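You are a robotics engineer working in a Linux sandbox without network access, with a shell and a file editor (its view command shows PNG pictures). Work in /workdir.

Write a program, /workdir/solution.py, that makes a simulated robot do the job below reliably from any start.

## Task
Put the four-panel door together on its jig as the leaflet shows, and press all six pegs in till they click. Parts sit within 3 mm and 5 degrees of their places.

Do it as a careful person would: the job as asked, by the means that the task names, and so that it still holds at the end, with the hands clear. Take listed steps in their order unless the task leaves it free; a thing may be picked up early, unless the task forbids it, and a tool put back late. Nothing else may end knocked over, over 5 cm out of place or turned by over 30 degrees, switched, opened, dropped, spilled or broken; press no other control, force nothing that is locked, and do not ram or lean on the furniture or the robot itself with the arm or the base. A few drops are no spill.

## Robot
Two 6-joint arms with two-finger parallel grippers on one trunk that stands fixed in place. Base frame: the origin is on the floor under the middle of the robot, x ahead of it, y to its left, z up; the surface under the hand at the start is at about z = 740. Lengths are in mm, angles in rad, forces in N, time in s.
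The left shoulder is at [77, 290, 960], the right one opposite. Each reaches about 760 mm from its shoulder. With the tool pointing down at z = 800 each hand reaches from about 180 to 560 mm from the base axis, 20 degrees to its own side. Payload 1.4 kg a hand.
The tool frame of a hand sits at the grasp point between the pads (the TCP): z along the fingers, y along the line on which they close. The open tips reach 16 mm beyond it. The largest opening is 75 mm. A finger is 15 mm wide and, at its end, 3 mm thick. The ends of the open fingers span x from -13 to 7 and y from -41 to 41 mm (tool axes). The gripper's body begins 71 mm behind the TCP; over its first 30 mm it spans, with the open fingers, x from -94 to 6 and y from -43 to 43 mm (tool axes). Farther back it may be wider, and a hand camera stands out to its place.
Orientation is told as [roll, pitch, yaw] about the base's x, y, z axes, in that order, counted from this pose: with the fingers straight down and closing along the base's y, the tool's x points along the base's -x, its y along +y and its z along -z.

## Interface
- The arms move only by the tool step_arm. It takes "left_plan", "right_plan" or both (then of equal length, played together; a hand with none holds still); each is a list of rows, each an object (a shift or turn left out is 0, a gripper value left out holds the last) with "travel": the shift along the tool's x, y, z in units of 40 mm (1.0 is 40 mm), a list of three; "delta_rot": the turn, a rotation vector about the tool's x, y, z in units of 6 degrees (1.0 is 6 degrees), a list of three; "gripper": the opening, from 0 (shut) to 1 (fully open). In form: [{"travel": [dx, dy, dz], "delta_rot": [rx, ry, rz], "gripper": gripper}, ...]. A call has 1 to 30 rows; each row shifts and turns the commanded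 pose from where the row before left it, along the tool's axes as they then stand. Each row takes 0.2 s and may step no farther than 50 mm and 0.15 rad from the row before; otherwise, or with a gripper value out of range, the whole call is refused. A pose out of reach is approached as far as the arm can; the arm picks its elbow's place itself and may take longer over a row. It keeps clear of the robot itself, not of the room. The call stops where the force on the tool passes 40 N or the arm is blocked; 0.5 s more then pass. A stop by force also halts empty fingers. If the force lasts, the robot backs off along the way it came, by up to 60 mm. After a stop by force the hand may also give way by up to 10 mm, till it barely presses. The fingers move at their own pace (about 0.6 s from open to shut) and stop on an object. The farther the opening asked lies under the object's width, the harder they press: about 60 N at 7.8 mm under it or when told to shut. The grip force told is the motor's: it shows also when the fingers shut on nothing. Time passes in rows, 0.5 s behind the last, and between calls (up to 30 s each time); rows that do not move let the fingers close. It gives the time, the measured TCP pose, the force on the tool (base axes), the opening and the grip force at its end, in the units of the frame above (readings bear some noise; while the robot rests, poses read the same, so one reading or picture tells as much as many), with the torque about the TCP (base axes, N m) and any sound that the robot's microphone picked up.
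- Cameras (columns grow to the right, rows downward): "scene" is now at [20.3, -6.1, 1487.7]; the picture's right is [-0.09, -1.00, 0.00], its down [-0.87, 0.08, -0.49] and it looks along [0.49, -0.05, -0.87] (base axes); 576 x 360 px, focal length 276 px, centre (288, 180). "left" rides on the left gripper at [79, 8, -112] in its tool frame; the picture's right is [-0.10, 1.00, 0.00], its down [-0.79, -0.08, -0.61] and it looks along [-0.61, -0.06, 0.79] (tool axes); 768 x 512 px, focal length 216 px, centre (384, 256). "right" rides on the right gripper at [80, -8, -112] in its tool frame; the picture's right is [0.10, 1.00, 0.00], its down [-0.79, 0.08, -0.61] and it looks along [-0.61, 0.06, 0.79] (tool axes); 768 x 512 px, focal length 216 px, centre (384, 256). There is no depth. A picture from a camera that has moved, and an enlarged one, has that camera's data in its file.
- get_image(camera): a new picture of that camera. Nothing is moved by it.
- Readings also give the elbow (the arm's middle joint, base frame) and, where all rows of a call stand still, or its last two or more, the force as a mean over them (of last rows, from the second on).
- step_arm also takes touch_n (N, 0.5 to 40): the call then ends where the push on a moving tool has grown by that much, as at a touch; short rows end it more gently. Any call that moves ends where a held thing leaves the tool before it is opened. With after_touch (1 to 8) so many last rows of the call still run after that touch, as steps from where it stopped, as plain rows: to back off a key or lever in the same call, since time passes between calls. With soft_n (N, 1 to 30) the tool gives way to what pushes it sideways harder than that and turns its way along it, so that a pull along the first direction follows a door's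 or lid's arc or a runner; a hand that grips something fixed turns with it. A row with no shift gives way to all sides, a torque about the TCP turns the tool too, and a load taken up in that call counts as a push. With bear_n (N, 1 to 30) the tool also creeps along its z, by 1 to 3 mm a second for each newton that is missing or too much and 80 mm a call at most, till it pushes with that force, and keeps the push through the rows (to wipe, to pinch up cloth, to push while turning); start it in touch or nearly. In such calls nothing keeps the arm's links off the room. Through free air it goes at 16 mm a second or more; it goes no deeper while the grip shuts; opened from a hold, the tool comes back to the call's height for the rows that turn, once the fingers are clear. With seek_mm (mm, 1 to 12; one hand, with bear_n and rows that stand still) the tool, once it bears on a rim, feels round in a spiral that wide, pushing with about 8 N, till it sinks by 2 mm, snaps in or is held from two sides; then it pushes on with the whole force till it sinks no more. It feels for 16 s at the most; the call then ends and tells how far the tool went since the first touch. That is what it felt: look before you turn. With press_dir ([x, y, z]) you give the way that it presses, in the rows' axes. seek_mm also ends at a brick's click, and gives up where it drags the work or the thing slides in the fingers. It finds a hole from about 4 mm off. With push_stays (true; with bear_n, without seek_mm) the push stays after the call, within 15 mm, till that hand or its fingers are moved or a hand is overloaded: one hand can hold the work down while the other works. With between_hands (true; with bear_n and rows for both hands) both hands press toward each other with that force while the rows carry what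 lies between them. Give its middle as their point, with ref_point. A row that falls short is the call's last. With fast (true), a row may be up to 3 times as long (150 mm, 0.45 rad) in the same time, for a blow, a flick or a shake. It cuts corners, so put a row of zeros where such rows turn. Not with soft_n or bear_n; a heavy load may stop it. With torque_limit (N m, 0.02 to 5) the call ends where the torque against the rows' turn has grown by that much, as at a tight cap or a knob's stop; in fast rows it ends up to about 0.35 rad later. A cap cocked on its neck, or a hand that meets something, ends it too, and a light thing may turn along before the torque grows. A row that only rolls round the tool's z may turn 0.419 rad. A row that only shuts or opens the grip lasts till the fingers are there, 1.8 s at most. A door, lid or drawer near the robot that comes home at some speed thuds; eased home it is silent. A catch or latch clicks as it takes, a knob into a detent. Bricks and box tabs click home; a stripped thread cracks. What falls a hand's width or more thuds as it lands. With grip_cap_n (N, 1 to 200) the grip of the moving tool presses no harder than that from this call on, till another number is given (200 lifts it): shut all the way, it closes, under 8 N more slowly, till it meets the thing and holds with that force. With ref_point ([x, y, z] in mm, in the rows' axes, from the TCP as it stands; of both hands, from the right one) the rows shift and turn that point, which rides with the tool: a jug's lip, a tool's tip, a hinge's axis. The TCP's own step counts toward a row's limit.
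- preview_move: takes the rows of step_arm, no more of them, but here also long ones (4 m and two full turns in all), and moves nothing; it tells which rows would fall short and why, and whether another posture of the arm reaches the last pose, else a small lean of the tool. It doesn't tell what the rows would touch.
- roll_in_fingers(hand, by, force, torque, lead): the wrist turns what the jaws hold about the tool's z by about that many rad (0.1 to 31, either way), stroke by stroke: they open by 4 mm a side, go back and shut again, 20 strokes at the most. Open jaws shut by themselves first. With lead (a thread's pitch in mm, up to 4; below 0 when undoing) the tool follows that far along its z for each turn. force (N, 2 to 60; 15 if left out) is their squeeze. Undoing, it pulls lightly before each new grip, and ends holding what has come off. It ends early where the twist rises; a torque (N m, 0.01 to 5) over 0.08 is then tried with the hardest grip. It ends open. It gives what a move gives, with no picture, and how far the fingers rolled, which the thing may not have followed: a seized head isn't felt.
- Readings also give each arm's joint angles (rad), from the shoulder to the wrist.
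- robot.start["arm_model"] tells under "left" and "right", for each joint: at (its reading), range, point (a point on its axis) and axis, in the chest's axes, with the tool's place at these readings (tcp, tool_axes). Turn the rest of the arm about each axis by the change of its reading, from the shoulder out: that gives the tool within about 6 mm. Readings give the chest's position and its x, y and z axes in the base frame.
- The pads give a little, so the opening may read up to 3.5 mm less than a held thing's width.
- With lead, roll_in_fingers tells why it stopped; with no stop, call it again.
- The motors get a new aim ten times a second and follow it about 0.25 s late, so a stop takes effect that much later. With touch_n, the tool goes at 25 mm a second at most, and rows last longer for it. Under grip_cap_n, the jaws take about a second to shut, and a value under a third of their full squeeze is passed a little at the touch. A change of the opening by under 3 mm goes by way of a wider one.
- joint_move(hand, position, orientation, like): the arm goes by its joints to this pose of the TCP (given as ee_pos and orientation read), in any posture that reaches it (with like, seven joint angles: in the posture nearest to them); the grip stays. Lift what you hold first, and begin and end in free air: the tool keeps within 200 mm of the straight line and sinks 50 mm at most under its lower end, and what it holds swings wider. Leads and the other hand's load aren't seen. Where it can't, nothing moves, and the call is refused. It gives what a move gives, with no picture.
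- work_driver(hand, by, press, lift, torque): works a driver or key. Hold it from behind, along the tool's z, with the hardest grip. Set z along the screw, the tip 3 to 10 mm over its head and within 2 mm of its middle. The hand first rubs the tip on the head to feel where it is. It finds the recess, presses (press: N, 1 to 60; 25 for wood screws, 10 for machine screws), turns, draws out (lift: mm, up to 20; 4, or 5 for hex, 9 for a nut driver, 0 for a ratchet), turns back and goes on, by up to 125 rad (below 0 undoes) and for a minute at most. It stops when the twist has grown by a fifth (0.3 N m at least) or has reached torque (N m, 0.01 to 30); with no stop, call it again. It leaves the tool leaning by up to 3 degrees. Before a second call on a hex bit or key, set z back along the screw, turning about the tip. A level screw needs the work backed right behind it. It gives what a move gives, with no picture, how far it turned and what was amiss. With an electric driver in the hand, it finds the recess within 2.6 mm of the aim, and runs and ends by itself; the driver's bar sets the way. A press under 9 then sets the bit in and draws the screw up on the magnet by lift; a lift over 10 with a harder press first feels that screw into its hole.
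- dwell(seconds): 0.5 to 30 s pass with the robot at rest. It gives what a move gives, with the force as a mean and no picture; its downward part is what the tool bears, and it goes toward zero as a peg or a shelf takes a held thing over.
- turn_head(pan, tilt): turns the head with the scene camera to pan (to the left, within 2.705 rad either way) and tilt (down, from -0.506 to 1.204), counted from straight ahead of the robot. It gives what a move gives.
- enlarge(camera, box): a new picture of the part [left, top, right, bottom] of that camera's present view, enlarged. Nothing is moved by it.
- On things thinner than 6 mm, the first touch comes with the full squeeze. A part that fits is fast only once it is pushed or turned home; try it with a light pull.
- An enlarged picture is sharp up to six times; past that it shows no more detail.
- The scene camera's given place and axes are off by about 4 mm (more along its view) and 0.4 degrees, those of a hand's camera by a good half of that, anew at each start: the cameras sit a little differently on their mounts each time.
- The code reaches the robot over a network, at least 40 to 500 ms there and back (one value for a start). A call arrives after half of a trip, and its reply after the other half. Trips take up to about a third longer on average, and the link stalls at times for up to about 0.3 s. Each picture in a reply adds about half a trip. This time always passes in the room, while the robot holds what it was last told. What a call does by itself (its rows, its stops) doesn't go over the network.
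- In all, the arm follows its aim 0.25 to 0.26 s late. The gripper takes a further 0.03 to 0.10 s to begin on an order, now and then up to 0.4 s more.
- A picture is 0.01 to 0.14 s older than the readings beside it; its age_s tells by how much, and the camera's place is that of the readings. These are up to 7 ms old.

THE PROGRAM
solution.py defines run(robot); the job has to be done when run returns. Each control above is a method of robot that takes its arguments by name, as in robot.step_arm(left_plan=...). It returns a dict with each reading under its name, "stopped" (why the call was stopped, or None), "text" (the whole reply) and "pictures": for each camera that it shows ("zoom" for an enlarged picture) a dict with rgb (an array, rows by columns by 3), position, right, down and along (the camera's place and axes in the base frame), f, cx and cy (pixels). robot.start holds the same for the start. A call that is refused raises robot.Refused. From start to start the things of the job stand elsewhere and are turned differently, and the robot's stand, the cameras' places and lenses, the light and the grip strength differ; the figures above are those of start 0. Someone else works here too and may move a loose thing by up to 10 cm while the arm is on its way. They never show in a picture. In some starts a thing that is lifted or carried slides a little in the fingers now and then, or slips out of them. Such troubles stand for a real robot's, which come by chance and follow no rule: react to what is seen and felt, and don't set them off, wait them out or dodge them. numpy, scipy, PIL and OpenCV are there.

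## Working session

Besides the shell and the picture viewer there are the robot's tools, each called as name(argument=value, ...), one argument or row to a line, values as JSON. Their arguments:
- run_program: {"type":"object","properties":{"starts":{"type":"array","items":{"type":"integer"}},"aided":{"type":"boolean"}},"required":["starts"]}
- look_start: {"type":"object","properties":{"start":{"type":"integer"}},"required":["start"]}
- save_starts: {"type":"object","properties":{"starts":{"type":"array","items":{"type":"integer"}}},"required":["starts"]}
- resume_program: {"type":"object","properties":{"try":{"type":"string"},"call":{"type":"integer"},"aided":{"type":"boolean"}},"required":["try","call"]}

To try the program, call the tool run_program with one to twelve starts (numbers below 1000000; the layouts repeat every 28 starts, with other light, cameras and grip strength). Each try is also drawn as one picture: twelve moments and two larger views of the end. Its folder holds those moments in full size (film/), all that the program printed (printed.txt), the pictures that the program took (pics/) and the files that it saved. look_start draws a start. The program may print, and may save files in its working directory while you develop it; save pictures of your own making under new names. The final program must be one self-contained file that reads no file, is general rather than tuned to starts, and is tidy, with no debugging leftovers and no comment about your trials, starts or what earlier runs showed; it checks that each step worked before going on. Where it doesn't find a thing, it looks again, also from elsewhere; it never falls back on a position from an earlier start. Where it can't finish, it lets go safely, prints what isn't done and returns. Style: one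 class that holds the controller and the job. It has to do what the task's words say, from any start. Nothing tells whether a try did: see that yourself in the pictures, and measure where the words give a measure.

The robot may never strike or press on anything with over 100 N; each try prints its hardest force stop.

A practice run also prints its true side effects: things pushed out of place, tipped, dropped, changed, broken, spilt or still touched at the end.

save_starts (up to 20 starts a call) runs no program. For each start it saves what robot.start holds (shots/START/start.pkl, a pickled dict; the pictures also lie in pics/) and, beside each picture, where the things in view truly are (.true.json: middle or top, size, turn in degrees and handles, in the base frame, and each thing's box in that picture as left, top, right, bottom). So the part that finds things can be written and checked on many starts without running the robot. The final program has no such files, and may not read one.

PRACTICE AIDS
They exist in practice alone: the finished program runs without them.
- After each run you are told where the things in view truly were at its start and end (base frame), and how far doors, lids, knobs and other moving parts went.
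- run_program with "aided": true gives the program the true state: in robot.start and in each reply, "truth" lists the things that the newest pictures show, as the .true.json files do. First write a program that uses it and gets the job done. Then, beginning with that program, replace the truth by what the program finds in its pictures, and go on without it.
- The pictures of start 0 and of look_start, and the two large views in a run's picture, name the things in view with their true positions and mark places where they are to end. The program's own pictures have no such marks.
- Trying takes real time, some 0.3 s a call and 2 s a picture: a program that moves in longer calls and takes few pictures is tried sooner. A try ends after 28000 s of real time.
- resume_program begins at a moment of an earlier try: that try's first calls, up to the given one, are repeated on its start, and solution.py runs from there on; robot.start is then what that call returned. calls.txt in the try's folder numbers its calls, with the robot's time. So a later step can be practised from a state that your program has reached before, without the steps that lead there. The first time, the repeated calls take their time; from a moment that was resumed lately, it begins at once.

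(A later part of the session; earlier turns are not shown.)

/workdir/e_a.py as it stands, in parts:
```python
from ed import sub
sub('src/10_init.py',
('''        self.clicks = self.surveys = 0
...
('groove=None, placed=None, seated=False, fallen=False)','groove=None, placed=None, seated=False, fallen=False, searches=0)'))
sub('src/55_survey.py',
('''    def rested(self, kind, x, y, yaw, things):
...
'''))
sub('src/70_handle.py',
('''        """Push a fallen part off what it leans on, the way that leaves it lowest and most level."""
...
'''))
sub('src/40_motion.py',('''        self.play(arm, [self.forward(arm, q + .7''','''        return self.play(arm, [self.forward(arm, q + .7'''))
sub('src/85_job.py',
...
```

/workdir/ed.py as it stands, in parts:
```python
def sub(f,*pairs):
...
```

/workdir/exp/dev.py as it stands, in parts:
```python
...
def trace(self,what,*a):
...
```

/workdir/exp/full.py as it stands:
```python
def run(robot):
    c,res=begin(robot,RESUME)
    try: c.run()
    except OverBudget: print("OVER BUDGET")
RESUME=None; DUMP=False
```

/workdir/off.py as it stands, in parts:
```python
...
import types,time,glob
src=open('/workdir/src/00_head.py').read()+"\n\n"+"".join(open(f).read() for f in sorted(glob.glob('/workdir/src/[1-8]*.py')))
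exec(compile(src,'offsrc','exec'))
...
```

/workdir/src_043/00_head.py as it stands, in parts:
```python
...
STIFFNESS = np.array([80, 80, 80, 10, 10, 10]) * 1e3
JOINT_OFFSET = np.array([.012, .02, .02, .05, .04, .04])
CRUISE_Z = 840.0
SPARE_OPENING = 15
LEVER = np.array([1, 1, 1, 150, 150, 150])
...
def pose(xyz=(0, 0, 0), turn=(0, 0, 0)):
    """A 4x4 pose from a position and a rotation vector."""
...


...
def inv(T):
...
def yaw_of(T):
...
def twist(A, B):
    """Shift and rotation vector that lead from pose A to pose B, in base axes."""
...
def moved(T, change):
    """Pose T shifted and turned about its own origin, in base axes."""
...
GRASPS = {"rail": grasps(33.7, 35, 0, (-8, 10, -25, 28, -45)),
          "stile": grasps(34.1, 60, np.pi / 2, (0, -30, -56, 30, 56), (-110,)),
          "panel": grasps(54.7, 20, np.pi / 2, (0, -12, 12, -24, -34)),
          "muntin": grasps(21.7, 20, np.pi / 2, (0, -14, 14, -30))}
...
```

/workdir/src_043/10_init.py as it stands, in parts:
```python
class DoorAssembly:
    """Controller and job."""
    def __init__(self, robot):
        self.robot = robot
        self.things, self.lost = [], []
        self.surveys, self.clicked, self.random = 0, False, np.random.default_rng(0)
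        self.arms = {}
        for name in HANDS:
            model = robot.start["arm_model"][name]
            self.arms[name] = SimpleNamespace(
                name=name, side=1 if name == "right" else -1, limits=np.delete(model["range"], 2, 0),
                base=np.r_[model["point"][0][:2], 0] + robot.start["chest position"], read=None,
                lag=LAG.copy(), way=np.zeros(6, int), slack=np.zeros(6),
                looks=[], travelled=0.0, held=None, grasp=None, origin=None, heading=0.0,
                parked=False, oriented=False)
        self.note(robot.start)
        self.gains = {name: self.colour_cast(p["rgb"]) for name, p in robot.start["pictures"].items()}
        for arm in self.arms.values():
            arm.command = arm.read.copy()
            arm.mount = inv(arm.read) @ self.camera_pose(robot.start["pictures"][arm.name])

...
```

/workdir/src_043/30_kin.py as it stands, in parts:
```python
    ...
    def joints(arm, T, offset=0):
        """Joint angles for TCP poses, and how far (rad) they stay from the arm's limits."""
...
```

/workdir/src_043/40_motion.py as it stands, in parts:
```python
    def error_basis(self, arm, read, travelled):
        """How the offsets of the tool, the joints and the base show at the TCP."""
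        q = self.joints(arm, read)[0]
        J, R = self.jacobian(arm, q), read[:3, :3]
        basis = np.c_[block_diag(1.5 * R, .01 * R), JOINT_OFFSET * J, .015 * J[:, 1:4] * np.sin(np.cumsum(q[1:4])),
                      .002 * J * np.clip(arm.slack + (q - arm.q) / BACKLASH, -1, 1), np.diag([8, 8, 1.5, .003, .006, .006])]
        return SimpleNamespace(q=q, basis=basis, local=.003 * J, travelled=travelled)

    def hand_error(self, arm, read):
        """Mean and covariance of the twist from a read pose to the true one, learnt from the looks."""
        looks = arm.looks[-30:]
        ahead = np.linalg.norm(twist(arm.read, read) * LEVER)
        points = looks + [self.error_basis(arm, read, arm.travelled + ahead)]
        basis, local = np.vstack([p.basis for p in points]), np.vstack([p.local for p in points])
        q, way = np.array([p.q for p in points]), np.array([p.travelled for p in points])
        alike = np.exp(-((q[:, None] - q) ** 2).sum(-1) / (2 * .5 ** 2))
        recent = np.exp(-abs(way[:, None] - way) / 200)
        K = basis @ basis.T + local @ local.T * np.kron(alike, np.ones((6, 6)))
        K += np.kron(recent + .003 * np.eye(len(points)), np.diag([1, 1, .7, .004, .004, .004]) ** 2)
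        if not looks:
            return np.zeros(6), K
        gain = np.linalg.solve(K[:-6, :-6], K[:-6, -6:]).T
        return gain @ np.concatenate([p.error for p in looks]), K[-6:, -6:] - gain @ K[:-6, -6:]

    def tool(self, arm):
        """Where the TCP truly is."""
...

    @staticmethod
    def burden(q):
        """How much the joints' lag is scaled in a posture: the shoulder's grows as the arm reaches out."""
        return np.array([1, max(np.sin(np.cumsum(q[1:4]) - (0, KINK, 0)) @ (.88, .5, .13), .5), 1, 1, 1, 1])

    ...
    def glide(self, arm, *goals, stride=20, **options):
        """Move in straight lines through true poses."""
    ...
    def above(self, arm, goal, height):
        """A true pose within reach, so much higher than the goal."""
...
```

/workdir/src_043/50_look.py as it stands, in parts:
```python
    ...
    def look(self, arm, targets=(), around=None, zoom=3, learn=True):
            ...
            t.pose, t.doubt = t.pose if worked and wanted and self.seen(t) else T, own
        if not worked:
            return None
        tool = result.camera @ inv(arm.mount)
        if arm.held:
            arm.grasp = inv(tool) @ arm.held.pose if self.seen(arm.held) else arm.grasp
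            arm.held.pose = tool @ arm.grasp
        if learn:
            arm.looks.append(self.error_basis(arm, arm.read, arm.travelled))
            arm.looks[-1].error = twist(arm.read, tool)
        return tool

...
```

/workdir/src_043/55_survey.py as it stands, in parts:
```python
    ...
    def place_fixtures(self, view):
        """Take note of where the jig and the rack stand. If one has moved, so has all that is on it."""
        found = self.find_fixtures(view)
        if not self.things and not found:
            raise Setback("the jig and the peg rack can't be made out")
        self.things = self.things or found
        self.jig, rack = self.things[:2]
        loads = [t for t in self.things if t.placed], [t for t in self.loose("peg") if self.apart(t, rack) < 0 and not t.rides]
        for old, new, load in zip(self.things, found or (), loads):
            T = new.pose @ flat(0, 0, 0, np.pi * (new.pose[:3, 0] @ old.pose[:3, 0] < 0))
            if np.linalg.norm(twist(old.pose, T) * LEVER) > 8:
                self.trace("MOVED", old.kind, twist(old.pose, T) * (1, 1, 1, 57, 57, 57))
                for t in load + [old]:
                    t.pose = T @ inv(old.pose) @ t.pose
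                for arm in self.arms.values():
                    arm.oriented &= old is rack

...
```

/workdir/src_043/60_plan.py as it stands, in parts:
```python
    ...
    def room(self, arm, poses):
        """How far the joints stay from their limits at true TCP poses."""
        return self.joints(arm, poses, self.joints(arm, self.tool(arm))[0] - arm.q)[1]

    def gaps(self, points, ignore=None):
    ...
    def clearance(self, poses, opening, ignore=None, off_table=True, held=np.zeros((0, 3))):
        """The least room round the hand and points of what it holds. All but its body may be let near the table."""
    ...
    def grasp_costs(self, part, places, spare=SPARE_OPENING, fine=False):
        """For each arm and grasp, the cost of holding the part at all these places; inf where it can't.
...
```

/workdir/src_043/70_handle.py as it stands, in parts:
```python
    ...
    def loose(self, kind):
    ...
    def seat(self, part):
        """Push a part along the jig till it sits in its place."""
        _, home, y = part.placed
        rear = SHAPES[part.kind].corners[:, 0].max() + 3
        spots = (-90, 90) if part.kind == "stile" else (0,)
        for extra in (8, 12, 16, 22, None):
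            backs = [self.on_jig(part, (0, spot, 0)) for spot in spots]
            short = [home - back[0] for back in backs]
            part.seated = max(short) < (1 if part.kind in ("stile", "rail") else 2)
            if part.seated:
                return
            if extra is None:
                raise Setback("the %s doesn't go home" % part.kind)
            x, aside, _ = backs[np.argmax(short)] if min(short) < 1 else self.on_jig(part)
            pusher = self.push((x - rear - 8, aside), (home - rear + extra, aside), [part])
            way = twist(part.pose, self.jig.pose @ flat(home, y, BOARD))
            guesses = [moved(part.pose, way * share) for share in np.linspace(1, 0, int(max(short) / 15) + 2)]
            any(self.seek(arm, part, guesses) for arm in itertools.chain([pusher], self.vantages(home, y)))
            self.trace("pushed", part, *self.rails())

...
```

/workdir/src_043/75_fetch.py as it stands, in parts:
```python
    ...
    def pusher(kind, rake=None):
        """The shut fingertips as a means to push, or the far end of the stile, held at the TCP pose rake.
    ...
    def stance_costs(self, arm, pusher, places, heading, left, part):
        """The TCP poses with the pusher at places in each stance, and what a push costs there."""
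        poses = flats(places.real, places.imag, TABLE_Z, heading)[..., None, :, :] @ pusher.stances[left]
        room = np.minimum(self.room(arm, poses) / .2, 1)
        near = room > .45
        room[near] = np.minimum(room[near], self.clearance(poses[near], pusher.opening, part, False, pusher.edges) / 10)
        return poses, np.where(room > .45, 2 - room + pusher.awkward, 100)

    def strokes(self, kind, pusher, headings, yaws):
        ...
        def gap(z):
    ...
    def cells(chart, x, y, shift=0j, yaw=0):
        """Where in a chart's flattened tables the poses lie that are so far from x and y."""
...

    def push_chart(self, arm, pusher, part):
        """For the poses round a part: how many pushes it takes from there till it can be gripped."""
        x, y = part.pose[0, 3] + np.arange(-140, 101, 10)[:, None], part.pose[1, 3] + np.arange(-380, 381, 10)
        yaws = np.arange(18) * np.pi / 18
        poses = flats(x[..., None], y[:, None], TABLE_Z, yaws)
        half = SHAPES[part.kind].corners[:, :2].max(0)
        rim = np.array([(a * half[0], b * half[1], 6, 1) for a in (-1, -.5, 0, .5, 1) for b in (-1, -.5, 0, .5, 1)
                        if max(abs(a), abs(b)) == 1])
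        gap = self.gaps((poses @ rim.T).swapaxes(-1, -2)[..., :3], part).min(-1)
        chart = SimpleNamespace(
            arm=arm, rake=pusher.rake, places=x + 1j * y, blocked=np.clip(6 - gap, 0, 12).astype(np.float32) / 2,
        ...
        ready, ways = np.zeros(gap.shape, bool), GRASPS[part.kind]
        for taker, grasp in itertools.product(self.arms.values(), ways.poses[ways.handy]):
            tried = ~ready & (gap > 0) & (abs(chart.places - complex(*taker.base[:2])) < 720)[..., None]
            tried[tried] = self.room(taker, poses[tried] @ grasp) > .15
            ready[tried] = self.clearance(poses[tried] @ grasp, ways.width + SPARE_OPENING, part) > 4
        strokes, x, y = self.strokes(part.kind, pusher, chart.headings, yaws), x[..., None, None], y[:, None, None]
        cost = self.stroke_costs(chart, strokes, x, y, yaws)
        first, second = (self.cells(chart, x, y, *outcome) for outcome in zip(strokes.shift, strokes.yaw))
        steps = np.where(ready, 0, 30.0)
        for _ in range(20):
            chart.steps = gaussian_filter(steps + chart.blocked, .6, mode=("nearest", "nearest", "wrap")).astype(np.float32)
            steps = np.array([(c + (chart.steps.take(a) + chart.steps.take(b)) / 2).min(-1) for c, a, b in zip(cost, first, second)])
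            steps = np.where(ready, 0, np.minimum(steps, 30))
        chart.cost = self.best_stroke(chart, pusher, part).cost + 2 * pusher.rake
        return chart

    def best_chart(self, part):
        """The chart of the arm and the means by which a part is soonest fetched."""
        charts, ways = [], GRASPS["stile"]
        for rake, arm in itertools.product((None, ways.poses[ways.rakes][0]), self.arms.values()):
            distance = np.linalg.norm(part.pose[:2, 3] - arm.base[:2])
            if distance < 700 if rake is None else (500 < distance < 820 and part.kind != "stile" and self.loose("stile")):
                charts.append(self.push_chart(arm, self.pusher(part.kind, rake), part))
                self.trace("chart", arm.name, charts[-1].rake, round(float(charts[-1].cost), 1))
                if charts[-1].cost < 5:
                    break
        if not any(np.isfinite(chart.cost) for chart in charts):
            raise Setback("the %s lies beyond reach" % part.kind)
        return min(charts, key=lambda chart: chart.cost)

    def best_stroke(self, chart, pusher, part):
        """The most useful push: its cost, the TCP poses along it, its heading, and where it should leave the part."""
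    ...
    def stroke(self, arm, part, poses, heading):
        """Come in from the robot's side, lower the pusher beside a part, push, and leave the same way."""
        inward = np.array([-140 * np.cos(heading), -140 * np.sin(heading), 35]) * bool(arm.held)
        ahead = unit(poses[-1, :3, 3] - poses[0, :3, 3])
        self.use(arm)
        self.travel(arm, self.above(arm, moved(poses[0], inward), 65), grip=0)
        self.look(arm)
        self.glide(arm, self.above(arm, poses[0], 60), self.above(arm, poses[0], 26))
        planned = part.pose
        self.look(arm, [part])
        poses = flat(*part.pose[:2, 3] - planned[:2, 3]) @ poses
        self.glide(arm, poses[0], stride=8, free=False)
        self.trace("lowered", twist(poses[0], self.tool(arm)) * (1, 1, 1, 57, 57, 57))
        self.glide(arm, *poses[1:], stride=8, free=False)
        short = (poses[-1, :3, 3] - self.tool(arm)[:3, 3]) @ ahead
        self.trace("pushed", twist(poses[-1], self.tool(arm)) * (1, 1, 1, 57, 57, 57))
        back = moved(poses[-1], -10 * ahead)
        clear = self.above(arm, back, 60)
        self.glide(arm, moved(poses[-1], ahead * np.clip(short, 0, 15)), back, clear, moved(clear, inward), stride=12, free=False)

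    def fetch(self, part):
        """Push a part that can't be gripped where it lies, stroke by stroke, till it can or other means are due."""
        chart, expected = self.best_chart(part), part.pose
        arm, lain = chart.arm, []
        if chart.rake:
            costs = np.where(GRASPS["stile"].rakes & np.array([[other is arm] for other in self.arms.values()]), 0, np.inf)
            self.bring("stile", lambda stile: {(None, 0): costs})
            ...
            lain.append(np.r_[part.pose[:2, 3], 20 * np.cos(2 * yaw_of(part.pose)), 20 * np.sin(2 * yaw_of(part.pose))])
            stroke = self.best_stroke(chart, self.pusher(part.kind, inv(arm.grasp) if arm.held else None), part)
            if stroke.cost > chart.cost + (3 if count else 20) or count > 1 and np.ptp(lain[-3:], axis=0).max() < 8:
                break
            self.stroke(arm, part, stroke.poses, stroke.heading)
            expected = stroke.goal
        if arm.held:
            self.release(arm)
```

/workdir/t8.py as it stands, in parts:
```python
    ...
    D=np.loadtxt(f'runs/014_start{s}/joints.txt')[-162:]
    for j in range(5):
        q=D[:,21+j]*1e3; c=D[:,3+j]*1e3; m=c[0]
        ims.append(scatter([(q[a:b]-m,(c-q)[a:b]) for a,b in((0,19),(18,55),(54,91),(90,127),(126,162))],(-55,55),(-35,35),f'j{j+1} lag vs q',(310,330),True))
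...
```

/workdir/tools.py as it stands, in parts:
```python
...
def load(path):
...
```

```bash
cd /workdir && cat > e1.py <<'E'
from ed import sub
sub('src/00_head.py',
("JOINT_OFFSET = np.array([.012, .02, .02, .05, .04, .04])\n",
 "JOINT_OFFSET = np.array([.012, .02, .02, .05, .04, .04])\nBASE_OFFSET = np.array([8, 8, 1.5, .003, .006, .006])\n"))
sub('src/10_init.py',
("        self.things, self.lost = [], []\n","        self.things, self.lost, self.futile = [], [], []\n"),
("looks=[], travelled=0.0, held=None,","looks=[], shift=np.zeros(3), travelled=0.0, held=None,"))
sub('src/40_motion.py',
("-1, 1), np.diag([8, 8, 1.5, .003, .006, .006])]","-1, 1), np.diag(BASE_OFFSET)]"),
('''    def hand_error(self, arm, read):
        """Mean and covariance of the twist from a read pose to the true one, learnt from the looks."""
        looks = arm.looks[-30:]
        ahead = np.linalg.norm(twist(arm.read, read) * LEVER)
        points = looks + [self.error_basis(arm, read, arm.travelled + ahead)]
        basis, local''','''    @staticmethod
    def error_covariance(points):
        """How the hand's errors at these points of its way go together."""
        basis, local'''),
('''        K += np.kron(recent + .003 * np.eye(len(points)), np.diag([1, 1, .7, .004, .004, .004]) ** 2)
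        if not looks:
            return np.zeros(6), K
        gain = np.linalg.solve(K[:-6, :-6], K[:-6, -6:]).T
        return gain @ np.concatenate([p.error for p in looks]), K[-6:, -6:] - gain @ K[:-6, -6:]
''','''        return K + np.kron(recent + .003 * np.eye(len(points)), np.diag([1, 1, .7, .004, .004, .004]) ** 2)

    def learn(self, arm, tool):
        """Take note of where a look found the TCP, and of the share of its error that is a shift of the whole arm."""
        arm.looks = arm.looks[-29:] + [self.error_basis(arm, arm.read, arm.travelled)]
        arm.looks[-1].error = twist(arm.read, tool)
        weights = np.linalg.solve(self.error_covariance(arm.looks), np.concatenate([p.error for p in arm.looks]))
        arm.shift = (BASE_OFFSET ** 2 * weights.reshape(-1, 6).sum(0))[:3]

    def hand_error(self, arm, read):
        """Mean and covariance of the twist from a read pose to the true one, learnt from the looks."""
        ahead = np.linalg.norm(twist(arm.read, read) * LEVER)
        K = self.error_covariance(arm.looks + [self.error_basis(arm, read, arm.travelled + ahead)])
        if not arm.looks:
            return np.zeros(6), K
        gain = np.linalg.solve(K[:-6, :-6], K[:-6, -6:]).T
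        return gain @ np.concatenate([p.error for p in arm.looks]), K[-6:, -6:] - gain @ K[:-6, -6:]
'''))
sub('src/50_look.py',
('''            arm.looks.append(self.error_basis(arm, arm.read, arm.travelled))
            arm.looks[-1].error = twist(arm.read, tool)
''','''            self.learn(arm, tool)
'''))
sub('src/60_plan.py',
('''        return self.joints(arm, poses, self.joints(arm, self.tool(arm))[0] - arm.q)[1]
''','''        back = pose(-arm.shift)
        return self.joints(arm, back @ poses, self.joints(arm, back @ self.tool(arm))[0] - arm.q)[1]
'''))
sub('src/55_survey.py',("* LEVER) > 8:\n                self.trace(\"MOVED\"","* LEVER) > 3.5:\n                self.trace(\"MOVED\""))
sub('src/70_handle.py',
('''(1 if part.kind in ("stile", "rail") else 2)
''','''(1 if part.kind in ("stile", "rail") else 2) + .7 * (extra is None)
'''))
sub('src/75_fetch.py',
('''        chart.cost = self.best_stroke(chart, pusher, part).cost + 2 * pusher.rake
''','''        chart.cost = self.best_stroke(chart, pusher, part).cost
        chart.rank = chart.cost + .5 * pusher.rake + 2 * self.futile.count((part.kind, arm.name, pusher.rake))
'''),
("round(float(charts[-1].cost), 1))\n                if charts[-1].cost < 5:","round(float(charts[-1].rank), 1))\n                if charts[-1].rank < 4.5:"),
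("key=lambda chart: chart.cost)","key=lambda chart: chart.rank)"),
('''lower the pusher beside a part, push, and leave the same way."""''','''lower the pusher beside a part, push, and leave. Returns whether it got through."""'''),
('''        back = moved(poses[-1], -10 * ahead)
        clear = self.above(arm, back, 60)
        self.glide(arm, moved(poses[-1], ahead * np.clip(short, 0, 15)), back, clear, moved(clear, inward), stride=12, free=False)
''','''        through = short < 16
        back = moved(poses[-1], -ahead * (10 if through else 10 + short))
        clear = self.above(arm, back, 60)
        self.glide(arm, *[moved(poses[-1], ahead * max(short, 0))] * int(through), back, clear, moved(clear, inward),
                   stride=12, free=False)
        return through
'''),
("        arm, lain = chart.arm, []\n","        arm, lain, through = chart.arm, [], True\n"),
('''            stroke = self.best_stroke(chart, self.pusher(part.kind, inv(arm.grasp) if arm.held else None), part)
            if stroke.cost > chart.cost + (3 if count else 20) or count > 1 and np.ptp(lain[-3:], axis=0).max() < 8:
                break
            self.stroke(arm, part, stroke.poses, stroke.heading)
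            expected = stroke.goal
''','''            if count > through and np.ptp(lain[-2 - through:], axis=0).max() < 8:
                self.futile.append((part.kind, arm.name, chart.rake))
                break
            stroke = self.best_stroke(chart, self.pusher(part.kind, inv(arm.grasp) if arm.held else None), part)
            if stroke.cost > chart.cost + (4 if count else 20):
                break
            through, expected = self.stroke(arm, part, stroke.poses, stroke.heading), stroke.goal
'''),
("        through = short < 16\n","        through = bool(short < 16)\n"),
("* int(through), back","* through, back"))
E
python3 e1.py && python3 build.py exp/full.py && echo built
cat > t22.py <<'E'
import sys; sys.path.insert(0,'.')
from tools import *
import types,time,glob,json
src=open('src/00_head.py').read()+"\n\n"+"".join(open(f).read() for f in sorted(glob.glob('src/[1-8]*.py')))
exec(src)
np.set_printoptions(precision=1,suppress=True,linewidth=200)
def controller(s,dx=0):
    f=[f for f in sorted(glob.glob('runs/0[34][1-8]_start*/cp_01.pkl')) if int(f.split('start')[1].split('/')[0])%28==s%28]
    if not f: return None
    n,start,st=pickle.load(open(f[0],'rb'))
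    c=DoorAssembly(SimpleNamespace(start=start)); c.trace=lambda *a:None
    for k in('things','jig','clutter'): setattr(c,k,st[k])
    tr=[t for t in json.load(open(f'shots/{s%28}/pics/000_scene.true.json'))['things'] if 'peg' in t['name']]
    pg=min(tr,key=lambda t:t['centre'][0])['centre']; e=c.jig.pose[:2,3]-(pg[0]+151,pg[1]+194)
    for a in c.arms.values(): a.shift=np.array([e[0]+dx,e[1],0])
    c.tool=lambda a:moved(a.read,a.shift)
    return c
if __name__=='__main__':
  rng=np.random.default_rng(0); dx=float(sys.argv[1])
  for s in map(int,sys.argv[2:]):
    c=controller(s,dx)
    if c is None: print(s,'no cp'); continue
    for kind in('rail','panel','panel','muntin','panel','stile'):
      for _ in range({'rail':3,'panel':1,'muntin':2,'stile':1}[kind]+(kind=='panel' and not c.loose('muntin'))):
            p=min(c.loose(kind),key=lambda t:(c.grasp_costs(t,[t.pose]).min(),t.pose[0,3]))
            for again in range(3):
              if not np.isfinite(c.grasp_costs(p,[p.pose]).min()):
                tr=[]; c.trace=lambda *a:tr.append(a[1:]); t0=time.time()
                try: ch=c.best_chart(p)
                except Setback as e: print(s,kind,'BEYOND REACH',p.pose[:2,3],flush=True); break
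                t1=time.time()-t0; charts=[t for t in tr if len(t)==3]
                path=[(*p.pose[:2,3].round().tolist(),round(np.degrees(yaw_of(p.pose))))]
                pu=c.pusher(kind,GRASPS['stile'].poses[-1] if ch.rake else None)
                for k in range(16):
                        st=c.best_stroke(ch,pu,p)
                        if st.cost>ch.cost+(4 if k else 20): path.append('RISE'); break
                        T=st.goal; d=twist(p.pose,T); m=np.linalg.norm(d[:2])+30*abs(d[5])
                        p.pose=moved(T,np.r_[rng.normal(size=2)*m*.08,0,0,0,rng.normal()*m*.003]); path.append((*p.pose[:2,3].round().tolist(),round(np.degrees(yaw_of(p.pose)))))
                        if c.grasp_costs(p,[p.pose]).min()<4.5+k/2: break
                else: path.append('LIMIT')
                print(s,kind,'%.0fs'%t1,charts,len(path)-1,path[0],path[-2:] if isinstance(path[-1],str) else path[-1],flush=True)
            c.things=[t for t in c.things if t is not p]
E
export OMP_NUM_THREADS=1 OPENBLAS_NUM_THREADS=1
(python3 t22.py -15 0 1 2 3 4 5 7 9 10 11 13 > o1.txt 2>&1 &) ; timeout 570 python3 t22.py -15 14 15 16 17 18 19 20 21 23 25 27 > o2.txt 2>&1; cat o1.txt o2.txt
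```

```text
built
0 muntin 38s [('right', False, inf), ('left', True, 10.1), ('right', True, 5.8)] 3 (696.0, -37.0, 32) (656.0, -255.0, 88)
1 muntin 40s [('right', False, 6.6), ('left', True, 15.0), ('right', True, 4.5)] 2 (670.0, -61.0, 170) (668.0, -136.0, 92)
1 panel 11s [('right', False, 1.5)] 1 (655.0, -534.0, 118) (652.0, -511.0, 75)
2 rail 11s [('left', False, 1.4)] 1 (591.0, 467.0, 125) (575.0, 453.0, 152)
3 muntin 36s [('right', False, inf), ('left', True, 8.7), ('right', True, 5.3)] 2 (700.0, -66.0, 22) (684.0, -141.0, 88)
4 panel 10s [('right', False, 1.8)] 1 (642.0, -237.0, 176) (634.0, -281.0, 125)
4 panel 10s [('right', False, 2.3)] 1 (663.0, -490.0, 0) (576.0, -543.0, 17)
5 panel 23s [('left', True, 17.8), ('right', True, 5.8)] 3 (740.0, -102.0, 176) (633.0, -301.0, 152)
7 muntin 31s [('left', False, inf), ('right', False, inf), ('left', True, 7.8), ('right', True, 4.8)] 3 (685.0, 0.0, 170) (672.0, -250.0, 126)
7 panel 8s [('right', False, 1.3)] 1 (592.0, -424.0, 155) (597.0, -405.0, 135)
9 muntin 33s [('right', False, inf), ('left', True, 7.8), ('right', True, 4.4)] 2 (675.0, -37.0, 134) (678.0, -248.0, 108)
10 rail 9s [('left', False, 1.4)] 1 (567.0, 529.0, 104) (543.0, 532.0, 89)
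11 rail 9s [('left', False, 4.2)] 2 (688.0, 380.0, 90) (638.0, 428.0, 48)
11 panel 9s [('right', False, 1.5)] 1 (660.0, -337.0, 21) (633.0, -354.0, 69)
11 panel 16s [('left', True, inf), ('right', True, 8.2)] 17 (744.0, -48.0, 148) [(735.0, -106.0, 56), 'LIMIT']
14 panel 27s [('left', True, inf), ('right', True, 27.8)] 2 (720.0, -43.0, 10) [(713.0, -39.0, 6), 'RISE']
14 panel 26s [('left', True, inf), ('right', True, 30.1)] 2 (713.0, -39.0, 6) [(704.0, -26.0, 9), 'RISE']
14 panel BEYOND REACH [703.5 -25.9]
15 muntin 12s [('right', False, 1.7)] 1 (649.0, -297.0, 178) (632.0, -275.0, 135)
16 muntin 36s [('right', False, 4.7), ('left', True, 5.4), ('right', True, 2.9)] 1 (679.0, -108.0, 104) (667.0, -130.0, 89)
17 muntin 24s [('left', True, 11.3), ('right', True, 5.6)] 3 (725.0, -72.0, 12) (643.0, -246.0, 95)
18 muntin 8s [('right', False, 1.8)] 1 (708.0, -250.0, 92) (705.0, -242.0, 81)
19 rail 9s [('left', False, 1.7)] 1 (569.0, 600.0, 127) (570.0, 533.0, 153)
19 muntin 25s [('left', False, 16.4), ('left', True, 5.6), ('right', True, 12.3)] 2 (714.0, 130.0, 81) (677.0, 151.0, 96)
20 rail 6s [('left', False, 1.5)] 1 (585.0, 474.0, 104) (562.0, 469.0, 80)
21 muntin 9s [('right', False, 1.4)] 1 (596.0, -391.0, -2) (555.0, -408.0, 38)
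23 muntin 43s [('left', False, 24.8), ('right', False, inf), ('left', True, 4.8), ('right', True, 6.3)] 1 (664.0, 33.0, 31) (668.0, 75.0, 76)
23 panel 10s [('right', False, 1.3)] 1 (630.0, -296.0, 156) (644.0, -274.0, 135)
23 panel 8s [('right', False, 1.7)] 1 (642.0, -468.0, 175) (650.0, -512.0, -88)
25 muntin 7s [('right', False, 1.5)] 1 (644.0, -297.0, 164) (655.0, -242.0, 136)
27 muntin 8s [('right', True, 5.6)] 3 (760.0, -223.0, 160) (690.0, -164.0, 102)
27 panel 6s [('right', False, 1.6)] 2 (565.0, -632.0, 138) (567.0, -587.0, 98)
```

```bash
cd /workdir && cat > e1.py <<'E'
from ed import sub
sub('src/75_fetch.py',
('''        near = room > .45
        room[near] = np.minimum(room[near], self.clearance(poses[near], pusher.opening, part, False, pusher.edges) / 10)
        return poses, np.where(room > .45, 2 - room + pusher.awkward, 100)
''','''        gap, near = np.zeros(room.shape), room > (.15 if pusher.rake else .4)
        gap[near] = self.clearance(poses[near], pusher.opening, part, False, pusher.edges) / 10
        cost = 2 - np.minimum(room, gap) + 5 * np.maximum(.45 - room, 0) + pusher.awkward
        return poses, np.where(gap > .45, cost, 100)
'''))
E
python3 e1.py && export OMP_NUM_THREADS=1 OPENBLAS_NUM_THREADS=1 && { (python3 t22.py -15 11 14 27 > o1.txt 2>&1; python3 t22.py -8 11 14 >> o1.txt 2>&1) & timeout 570 python3 t22.py -22 11 14 5 17 27 > o2.txt 2>&1; wait; cat o1.txt; echo; cat o2.txt; }
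```

```text
11 rail 6s [('left', False, 4.2)] 2 (688.0, 380.0, 90) (635.0, 419.0, 52)
11 panel 7s [('right', False, 1.5)] 1 (660.0, -337.0, 21) (646.0, -350.0, 57)
11 panel 16s [('left', True, inf), ('right', True, 7.6)] 17 (744.0, -48.0, 148) [(711.0, -159.0, 93), 'LIMIT']
11 panel 24s [('right', False, inf), ('left', True, inf), ('right', True, 4.4)] 2 (711.0, -159.0, 93) (654.0, -290.0, 116)
14 panel 18s [('left', True, inf), ('right', True, 15.9)] 3 (720.0, -43.0, 10) [(722.0, -37.0, 14), 'RISE']
14 panel 18s [('left', True, inf), ('right', True, 25.8)] 2 (722.0, -37.0, 14) [(711.0, -32.0, 9), 'RISE']
14 panel BEYOND REACH [710.9 -32.3]
27 muntin 9s [('right', True, 5.6)] 4 (760.0, -223.0, 160) (682.0, -209.0, 83)
27 panel 7s [('right', False, 1.6)] 1 (565.0, -632.0, 138) (553.0, -592.0, 111)
11 rail 6s [('left', False, 4.2)] 3 (688.0, 380.0, 90) (601.0, 561.0, 31)
11 panel 6s [('right', False, 1.5)] 1 (660.0, -337.0, 21) (637.0, -374.0, 53)
11 panel 18s [('left', True, inf), ('right', True, 6.7)] 3 (744.0, -48.0, 148) (693.0, -231.0, 108)
14 panel 18s [('left', True, inf), ('right', True, 9.6)] 3 (720.0, -43.0, 10) (683.0, -242.0, -50)

11 rail 6s [('left', False, 4.3)] 2 (688.0, 380.0, 90) (635.0, 419.0, 52)
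11 panel 7s [('right', False, 1.5)] 1 (660.0, -337.0, 21) (646.0, -350.0, 57)
11 panel 17s [('left', True, inf), ('right', True, 9.1)] 6 (744.0, -48.0, 148) (680.0, -285.0, 81)
14 panel 7s [('right', False, 1.3)] 1 (582.0, -407.0, 151) (586.0, -391.0, 129)
14 panel 17s [('left', True, inf), ('right', True, 24.5)] 2 (720.0, -43.0, 10) [(712.0, -39.0, 4), 'RISE']
14 panel 19s [('left', True, inf), ('right', True, 29.1)] 2 (712.0, -39.0, 4) [(706.0, -34.0, 1), 'RISE']
14 panel BEYOND REACH [706.4 -34.2]
5 panel 18s [('left', True, 16.4), ('right', True, 6.7)] 5 (740.0, -102.0, 176) (636.0, -332.0, 130)
17 rail 7s [('left', False, 1.4)] 1 (594.0, 370.0, 80) (577.0, 392.0, 62)
17 muntin 16s [('left', True, 15.6), ('right', True, 6.0)] 3 (725.0, -72.0, 12) (650.0, -266.0, 129)
27 muntin 9s [('right', True, 5.9)] 3 (760.0, -223.0, 160) (681.0, -171.0, 110)
27 panel 7s [('right', False, 1.7)] 2 (565.0, -632.0, 138) (611.0, -600.0, 78)
```

```bash
cd /workdir && cp src/75_fetch.py /tmp/75_before.py && cat > e1.py <<'E'
from ed import sub
sub('src/75_fetch.py',
('''    def push_chart(self, arm, pusher, part):
        """For the poses round a part: how many pushes it takes from there till it can be gripped."""
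''','''    def push_chart(self, arm, pusher, part, relief):
        """For the poses round a part: how many pushes it takes till it can be gripped. relief is what other means take."""
'''),
("        steps = np.where(ready, 0, 30.0)\n","        steps = np.where(ready, 0, relief)\n"),
('''            steps = np.where(ready, 0, np.minimum(steps, 30))
''','''            steps = np.where(ready, 0, np.minimum(steps, relief))
        chart.relieved = (steps == relief) & (steps < 30)
'''),
('''        """The chart of the arm and the means by which a part is soonest fetched."""
        charts, ways = [], GRASPS["stile"]
        for rake, arm in itertools.product((None, ways.poses[ways.rakes][0]), self.arms.values()):
            distance = np.linalg.norm(part.pose[:2, 3] - arm.base[:2])
            if distance < 700 if rake is None else (500 < distance < 820 and part.kind != "stile" and self.loose("stile")):
                charts.append(self.push_chart(arm, self.pusher(part.kind, rake), part))
                self.trace("chart", arm.name, charts[-1].rake, round(float(charts[-1].rank), 1))
                if charts[-1].rank < 4.5:
                    break
''','''        """The chart of the arm and the means by which a part is soonest fetched, if need be in a relay with others."""
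        charts, means, ways, relief = [], [], GRASPS["stile"], 30.0
        for rake, arm in itertools.product((None, ways.poses[ways.rakes][0]), self.arms.values()):
            distance = np.linalg.norm(part.pose[:2, 3] - arm.base[:2])
            if distance < 700 if rake is None else (500 < distance < 820 and part.kind != "stile" and self.loose("stile")):
                means.append((arm, self.pusher(part.kind, rake)))
        for enough in (4.5, 10):
            for arm, pusher in means:
                if all(chart.rank > enough for chart in charts):
                    charts.append(self.push_chart(arm, pusher, part, relief))
                    self.trace("chart", arm.name, charts[-1].rake, round(float(charts[-1].rank), 1))
            relief = np.minimum(np.min([chart.steps for chart in charts] or 30, 0) + 2, 30)
'''),
('''            if stroke.cost > chart.cost + (4 if count else 20):
''','''            relieved = count and chart.relieved.take(self.cells(chart, *part.pose[:2, 3], 0j, yaw_of(part.pose)))
            if relieved or stroke.cost > chart.cost + (4 if count else 20):
'''))
s=open('t22.py').read()
s=s.replace("for a in c.arms.values(): a.shift=np.array([e[0]+dx,e[1],0])","for a,d in zip(c.arms.values(),dx): a.shift=np.array([e[0]+d,e[1],0])")
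s=s.replace("dx=float(sys.argv[1])","dx=eval(sys.argv[1])")
s=s.replace("                        if st.cost>ch.cost","                        if k and ch.relieved.take(c.cells(ch,*p.pose[:2,3],0j,yaw_of(p.pose))): path.append('RELIEF'); break\n                        if st.cost>ch.cost").replace("range(3):\n              if","range(5):\n              if")
open('t22.py','w').write(s)
E
python3 e1.py && export OMP_NUM_THREADS=1 OPENBLAS_NUM_THREADS=1 && { (python3 t22.py 0,-15 14 > o1.txt 2>&1; python3 t22.py 0,-22 14 >> o1.txt 2>&1) & timeout 570 python3 t22.py " -15,-15" 14 > o2.txt 2>&1;  timeout 570 python3 t22.py " -8,-20" 14 >> o2.txt 2>&1; wait; cat o1.txt; echo; cat o2.txt; }
```

```text
14 panel 39s [('left', True, inf), ('right', True, 15.9), ('left', True, 11.4), ('right', True, 15.9)] 2 (720.0, -43.0, 10) [(721.0, -79.0, 15), 'RELIEF']
14 panel 28s [('right', False, inf), ('left', True, inf), ('right', True, 8.1)] 4 (721.0, -79.0, 15) (651.0, -283.0, -85)
14 panel 10s [('right', False, 1.3)] 1 (582.0, -407.0, 151) (589.0, -390.0, 131)
14 panel 42s [('left', True, inf), ('right', True, 24.5), ('left', True, 12.0), ('right', True, 24.5)] 2 (720.0, -43.0, 10) [(721.0, -80.0, 13), 'RELIEF']
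14 panel 28s [('right', False, inf), ('left', True, inf), ('right', True, 7.9)] 4 (721.0, -80.0, 13) (657.0, -255.0, -80)

14 panel 39s [('left', True, inf), ('right', True, 15.9), ('left', True, 12.4), ('right', True, 15.9)] 3 (720.0, -43.0, 10) [(719.0, -69.0, -3), 'RELIEF']
14 panel 28s [('right', False, inf), ('left', True, inf), ('right', True, 8.5)] 3 (719.0, -69.0, -3) (669.0, -253.0, -84)
14 panel 10s [('right', False, 1.3)] 1 (582.0, -407.0, 151) (589.0, -390.0, 131)
14 panel 41s [('left', True, inf), ('right', True, 24.0), ('left', True, 12.2), ('right', True, 24.0)] 2 (720.0, -43.0, 10) [(722.0, -59.0, 7), 'RELIEF']
14 panel 20s [('left', True, inf), ('right', True, 9.4)] 3 (722.0, -59.0, 7) (660.0, -263.0, -66)
```

```bash
cd /workdir && cat > e1.py <<'E'
from ed import sub
sub('src/75_fetch.py',
("relief = np.minimum(np.min([chart.steps for chart in charts] or 30, 0) + 2, 30)","relief = np.min([chart.steps + 2 for chart in charts], 0, initial=30)"))
E
python3 e1.py && export OMP_NUM_THREADS=1 OPENBLAS_NUM_THREADS=1 && { (python3 t22.py 0,0 0 3 11 14 19 > o1.txt 2>&1) & timeout 570 python3 t22.py 15,18 0 3 11 14 19 > o2.txt 2>&1; wait; cat o1.txt; echo; cat o2.txt; }; python3 build.py exp/full.py && echo built
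```

```text
0 muntin 26s [('right', False, 23.1), ('left', True, 4.7), ('right', True, 4.9)] 2 (696.0, -37.0, 32) (684.0, -117.0, 91)
3 muntin 27s [('right', False, 15.8), ('left', True, 5.1), ('right', True, 3.2)] 1 (700.0, -66.0, 22) (690.0, -123.0, 77)
11 rail 6s [('left', False, 3.8)] 2 (688.0, 380.0, 90) (583.0, 515.0, 29)
11 panel 7s [('right', False, 1.5)] 1 (660.0, -337.0, 21) (640.0, -374.0, 49)
11 panel 19s [('left', True, 19.7), ('right', True, 6.3)] 2 (744.0, -48.0, 148) (719.0, -173.0, 107)
14 panel 20s [('left', True, inf), ('right', True, 8.0)] 3 (720.0, -43.0, 10) (681.0, -258.0, -67)
19 rail 6s [('left', False, 1.7)] 1 (569.0, 600.0, 127) (543.0, 539.0, 177)
19 muntin 16s [('left', False, 9.5), ('left', True, 2.3)] 1 (714.0, 130.0, 81) (686.0, 147.0, 94)

0 muntin 17s [('right', False, 5.2), ('left', True, 2.8)] 1 (696.0, -37.0, 32) (683.0, -124.0, 86)
3 muntin 7s [('right', False, 3.9)] 2 (700.0, -66.0, 22) (681.0, -167.0, 101)
11 rail 7s [('left', False, 3.1)] 1 (688.0, 380.0, 90) (654.0, 464.0, 71)
11 panel 7s [('right', False, 1.4)] 1 (660.0, -337.0, 21) (656.0, -354.0, 37)
11 panel 20s [('left', True, 7.5), ('right', True, 5.6)] 3 (744.0, -48.0, 148) (703.0, -229.0, 117)
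14 panel 20s [('left', True, 29.6), ('right', True, 6.5)] 3 (720.0, -43.0, 10) (660.0, -274.0, -56)
19 rail 7s [('left', False, 1.6)] 1 (569.0, 600.0, 127) (556.0, 564.0, 153)
19 muntin 18s [('left', False, 5.9), ('left', True, 1.9)] 1 (714.0, 130.0, 81) (688.0, 145.0, 95)
built
```

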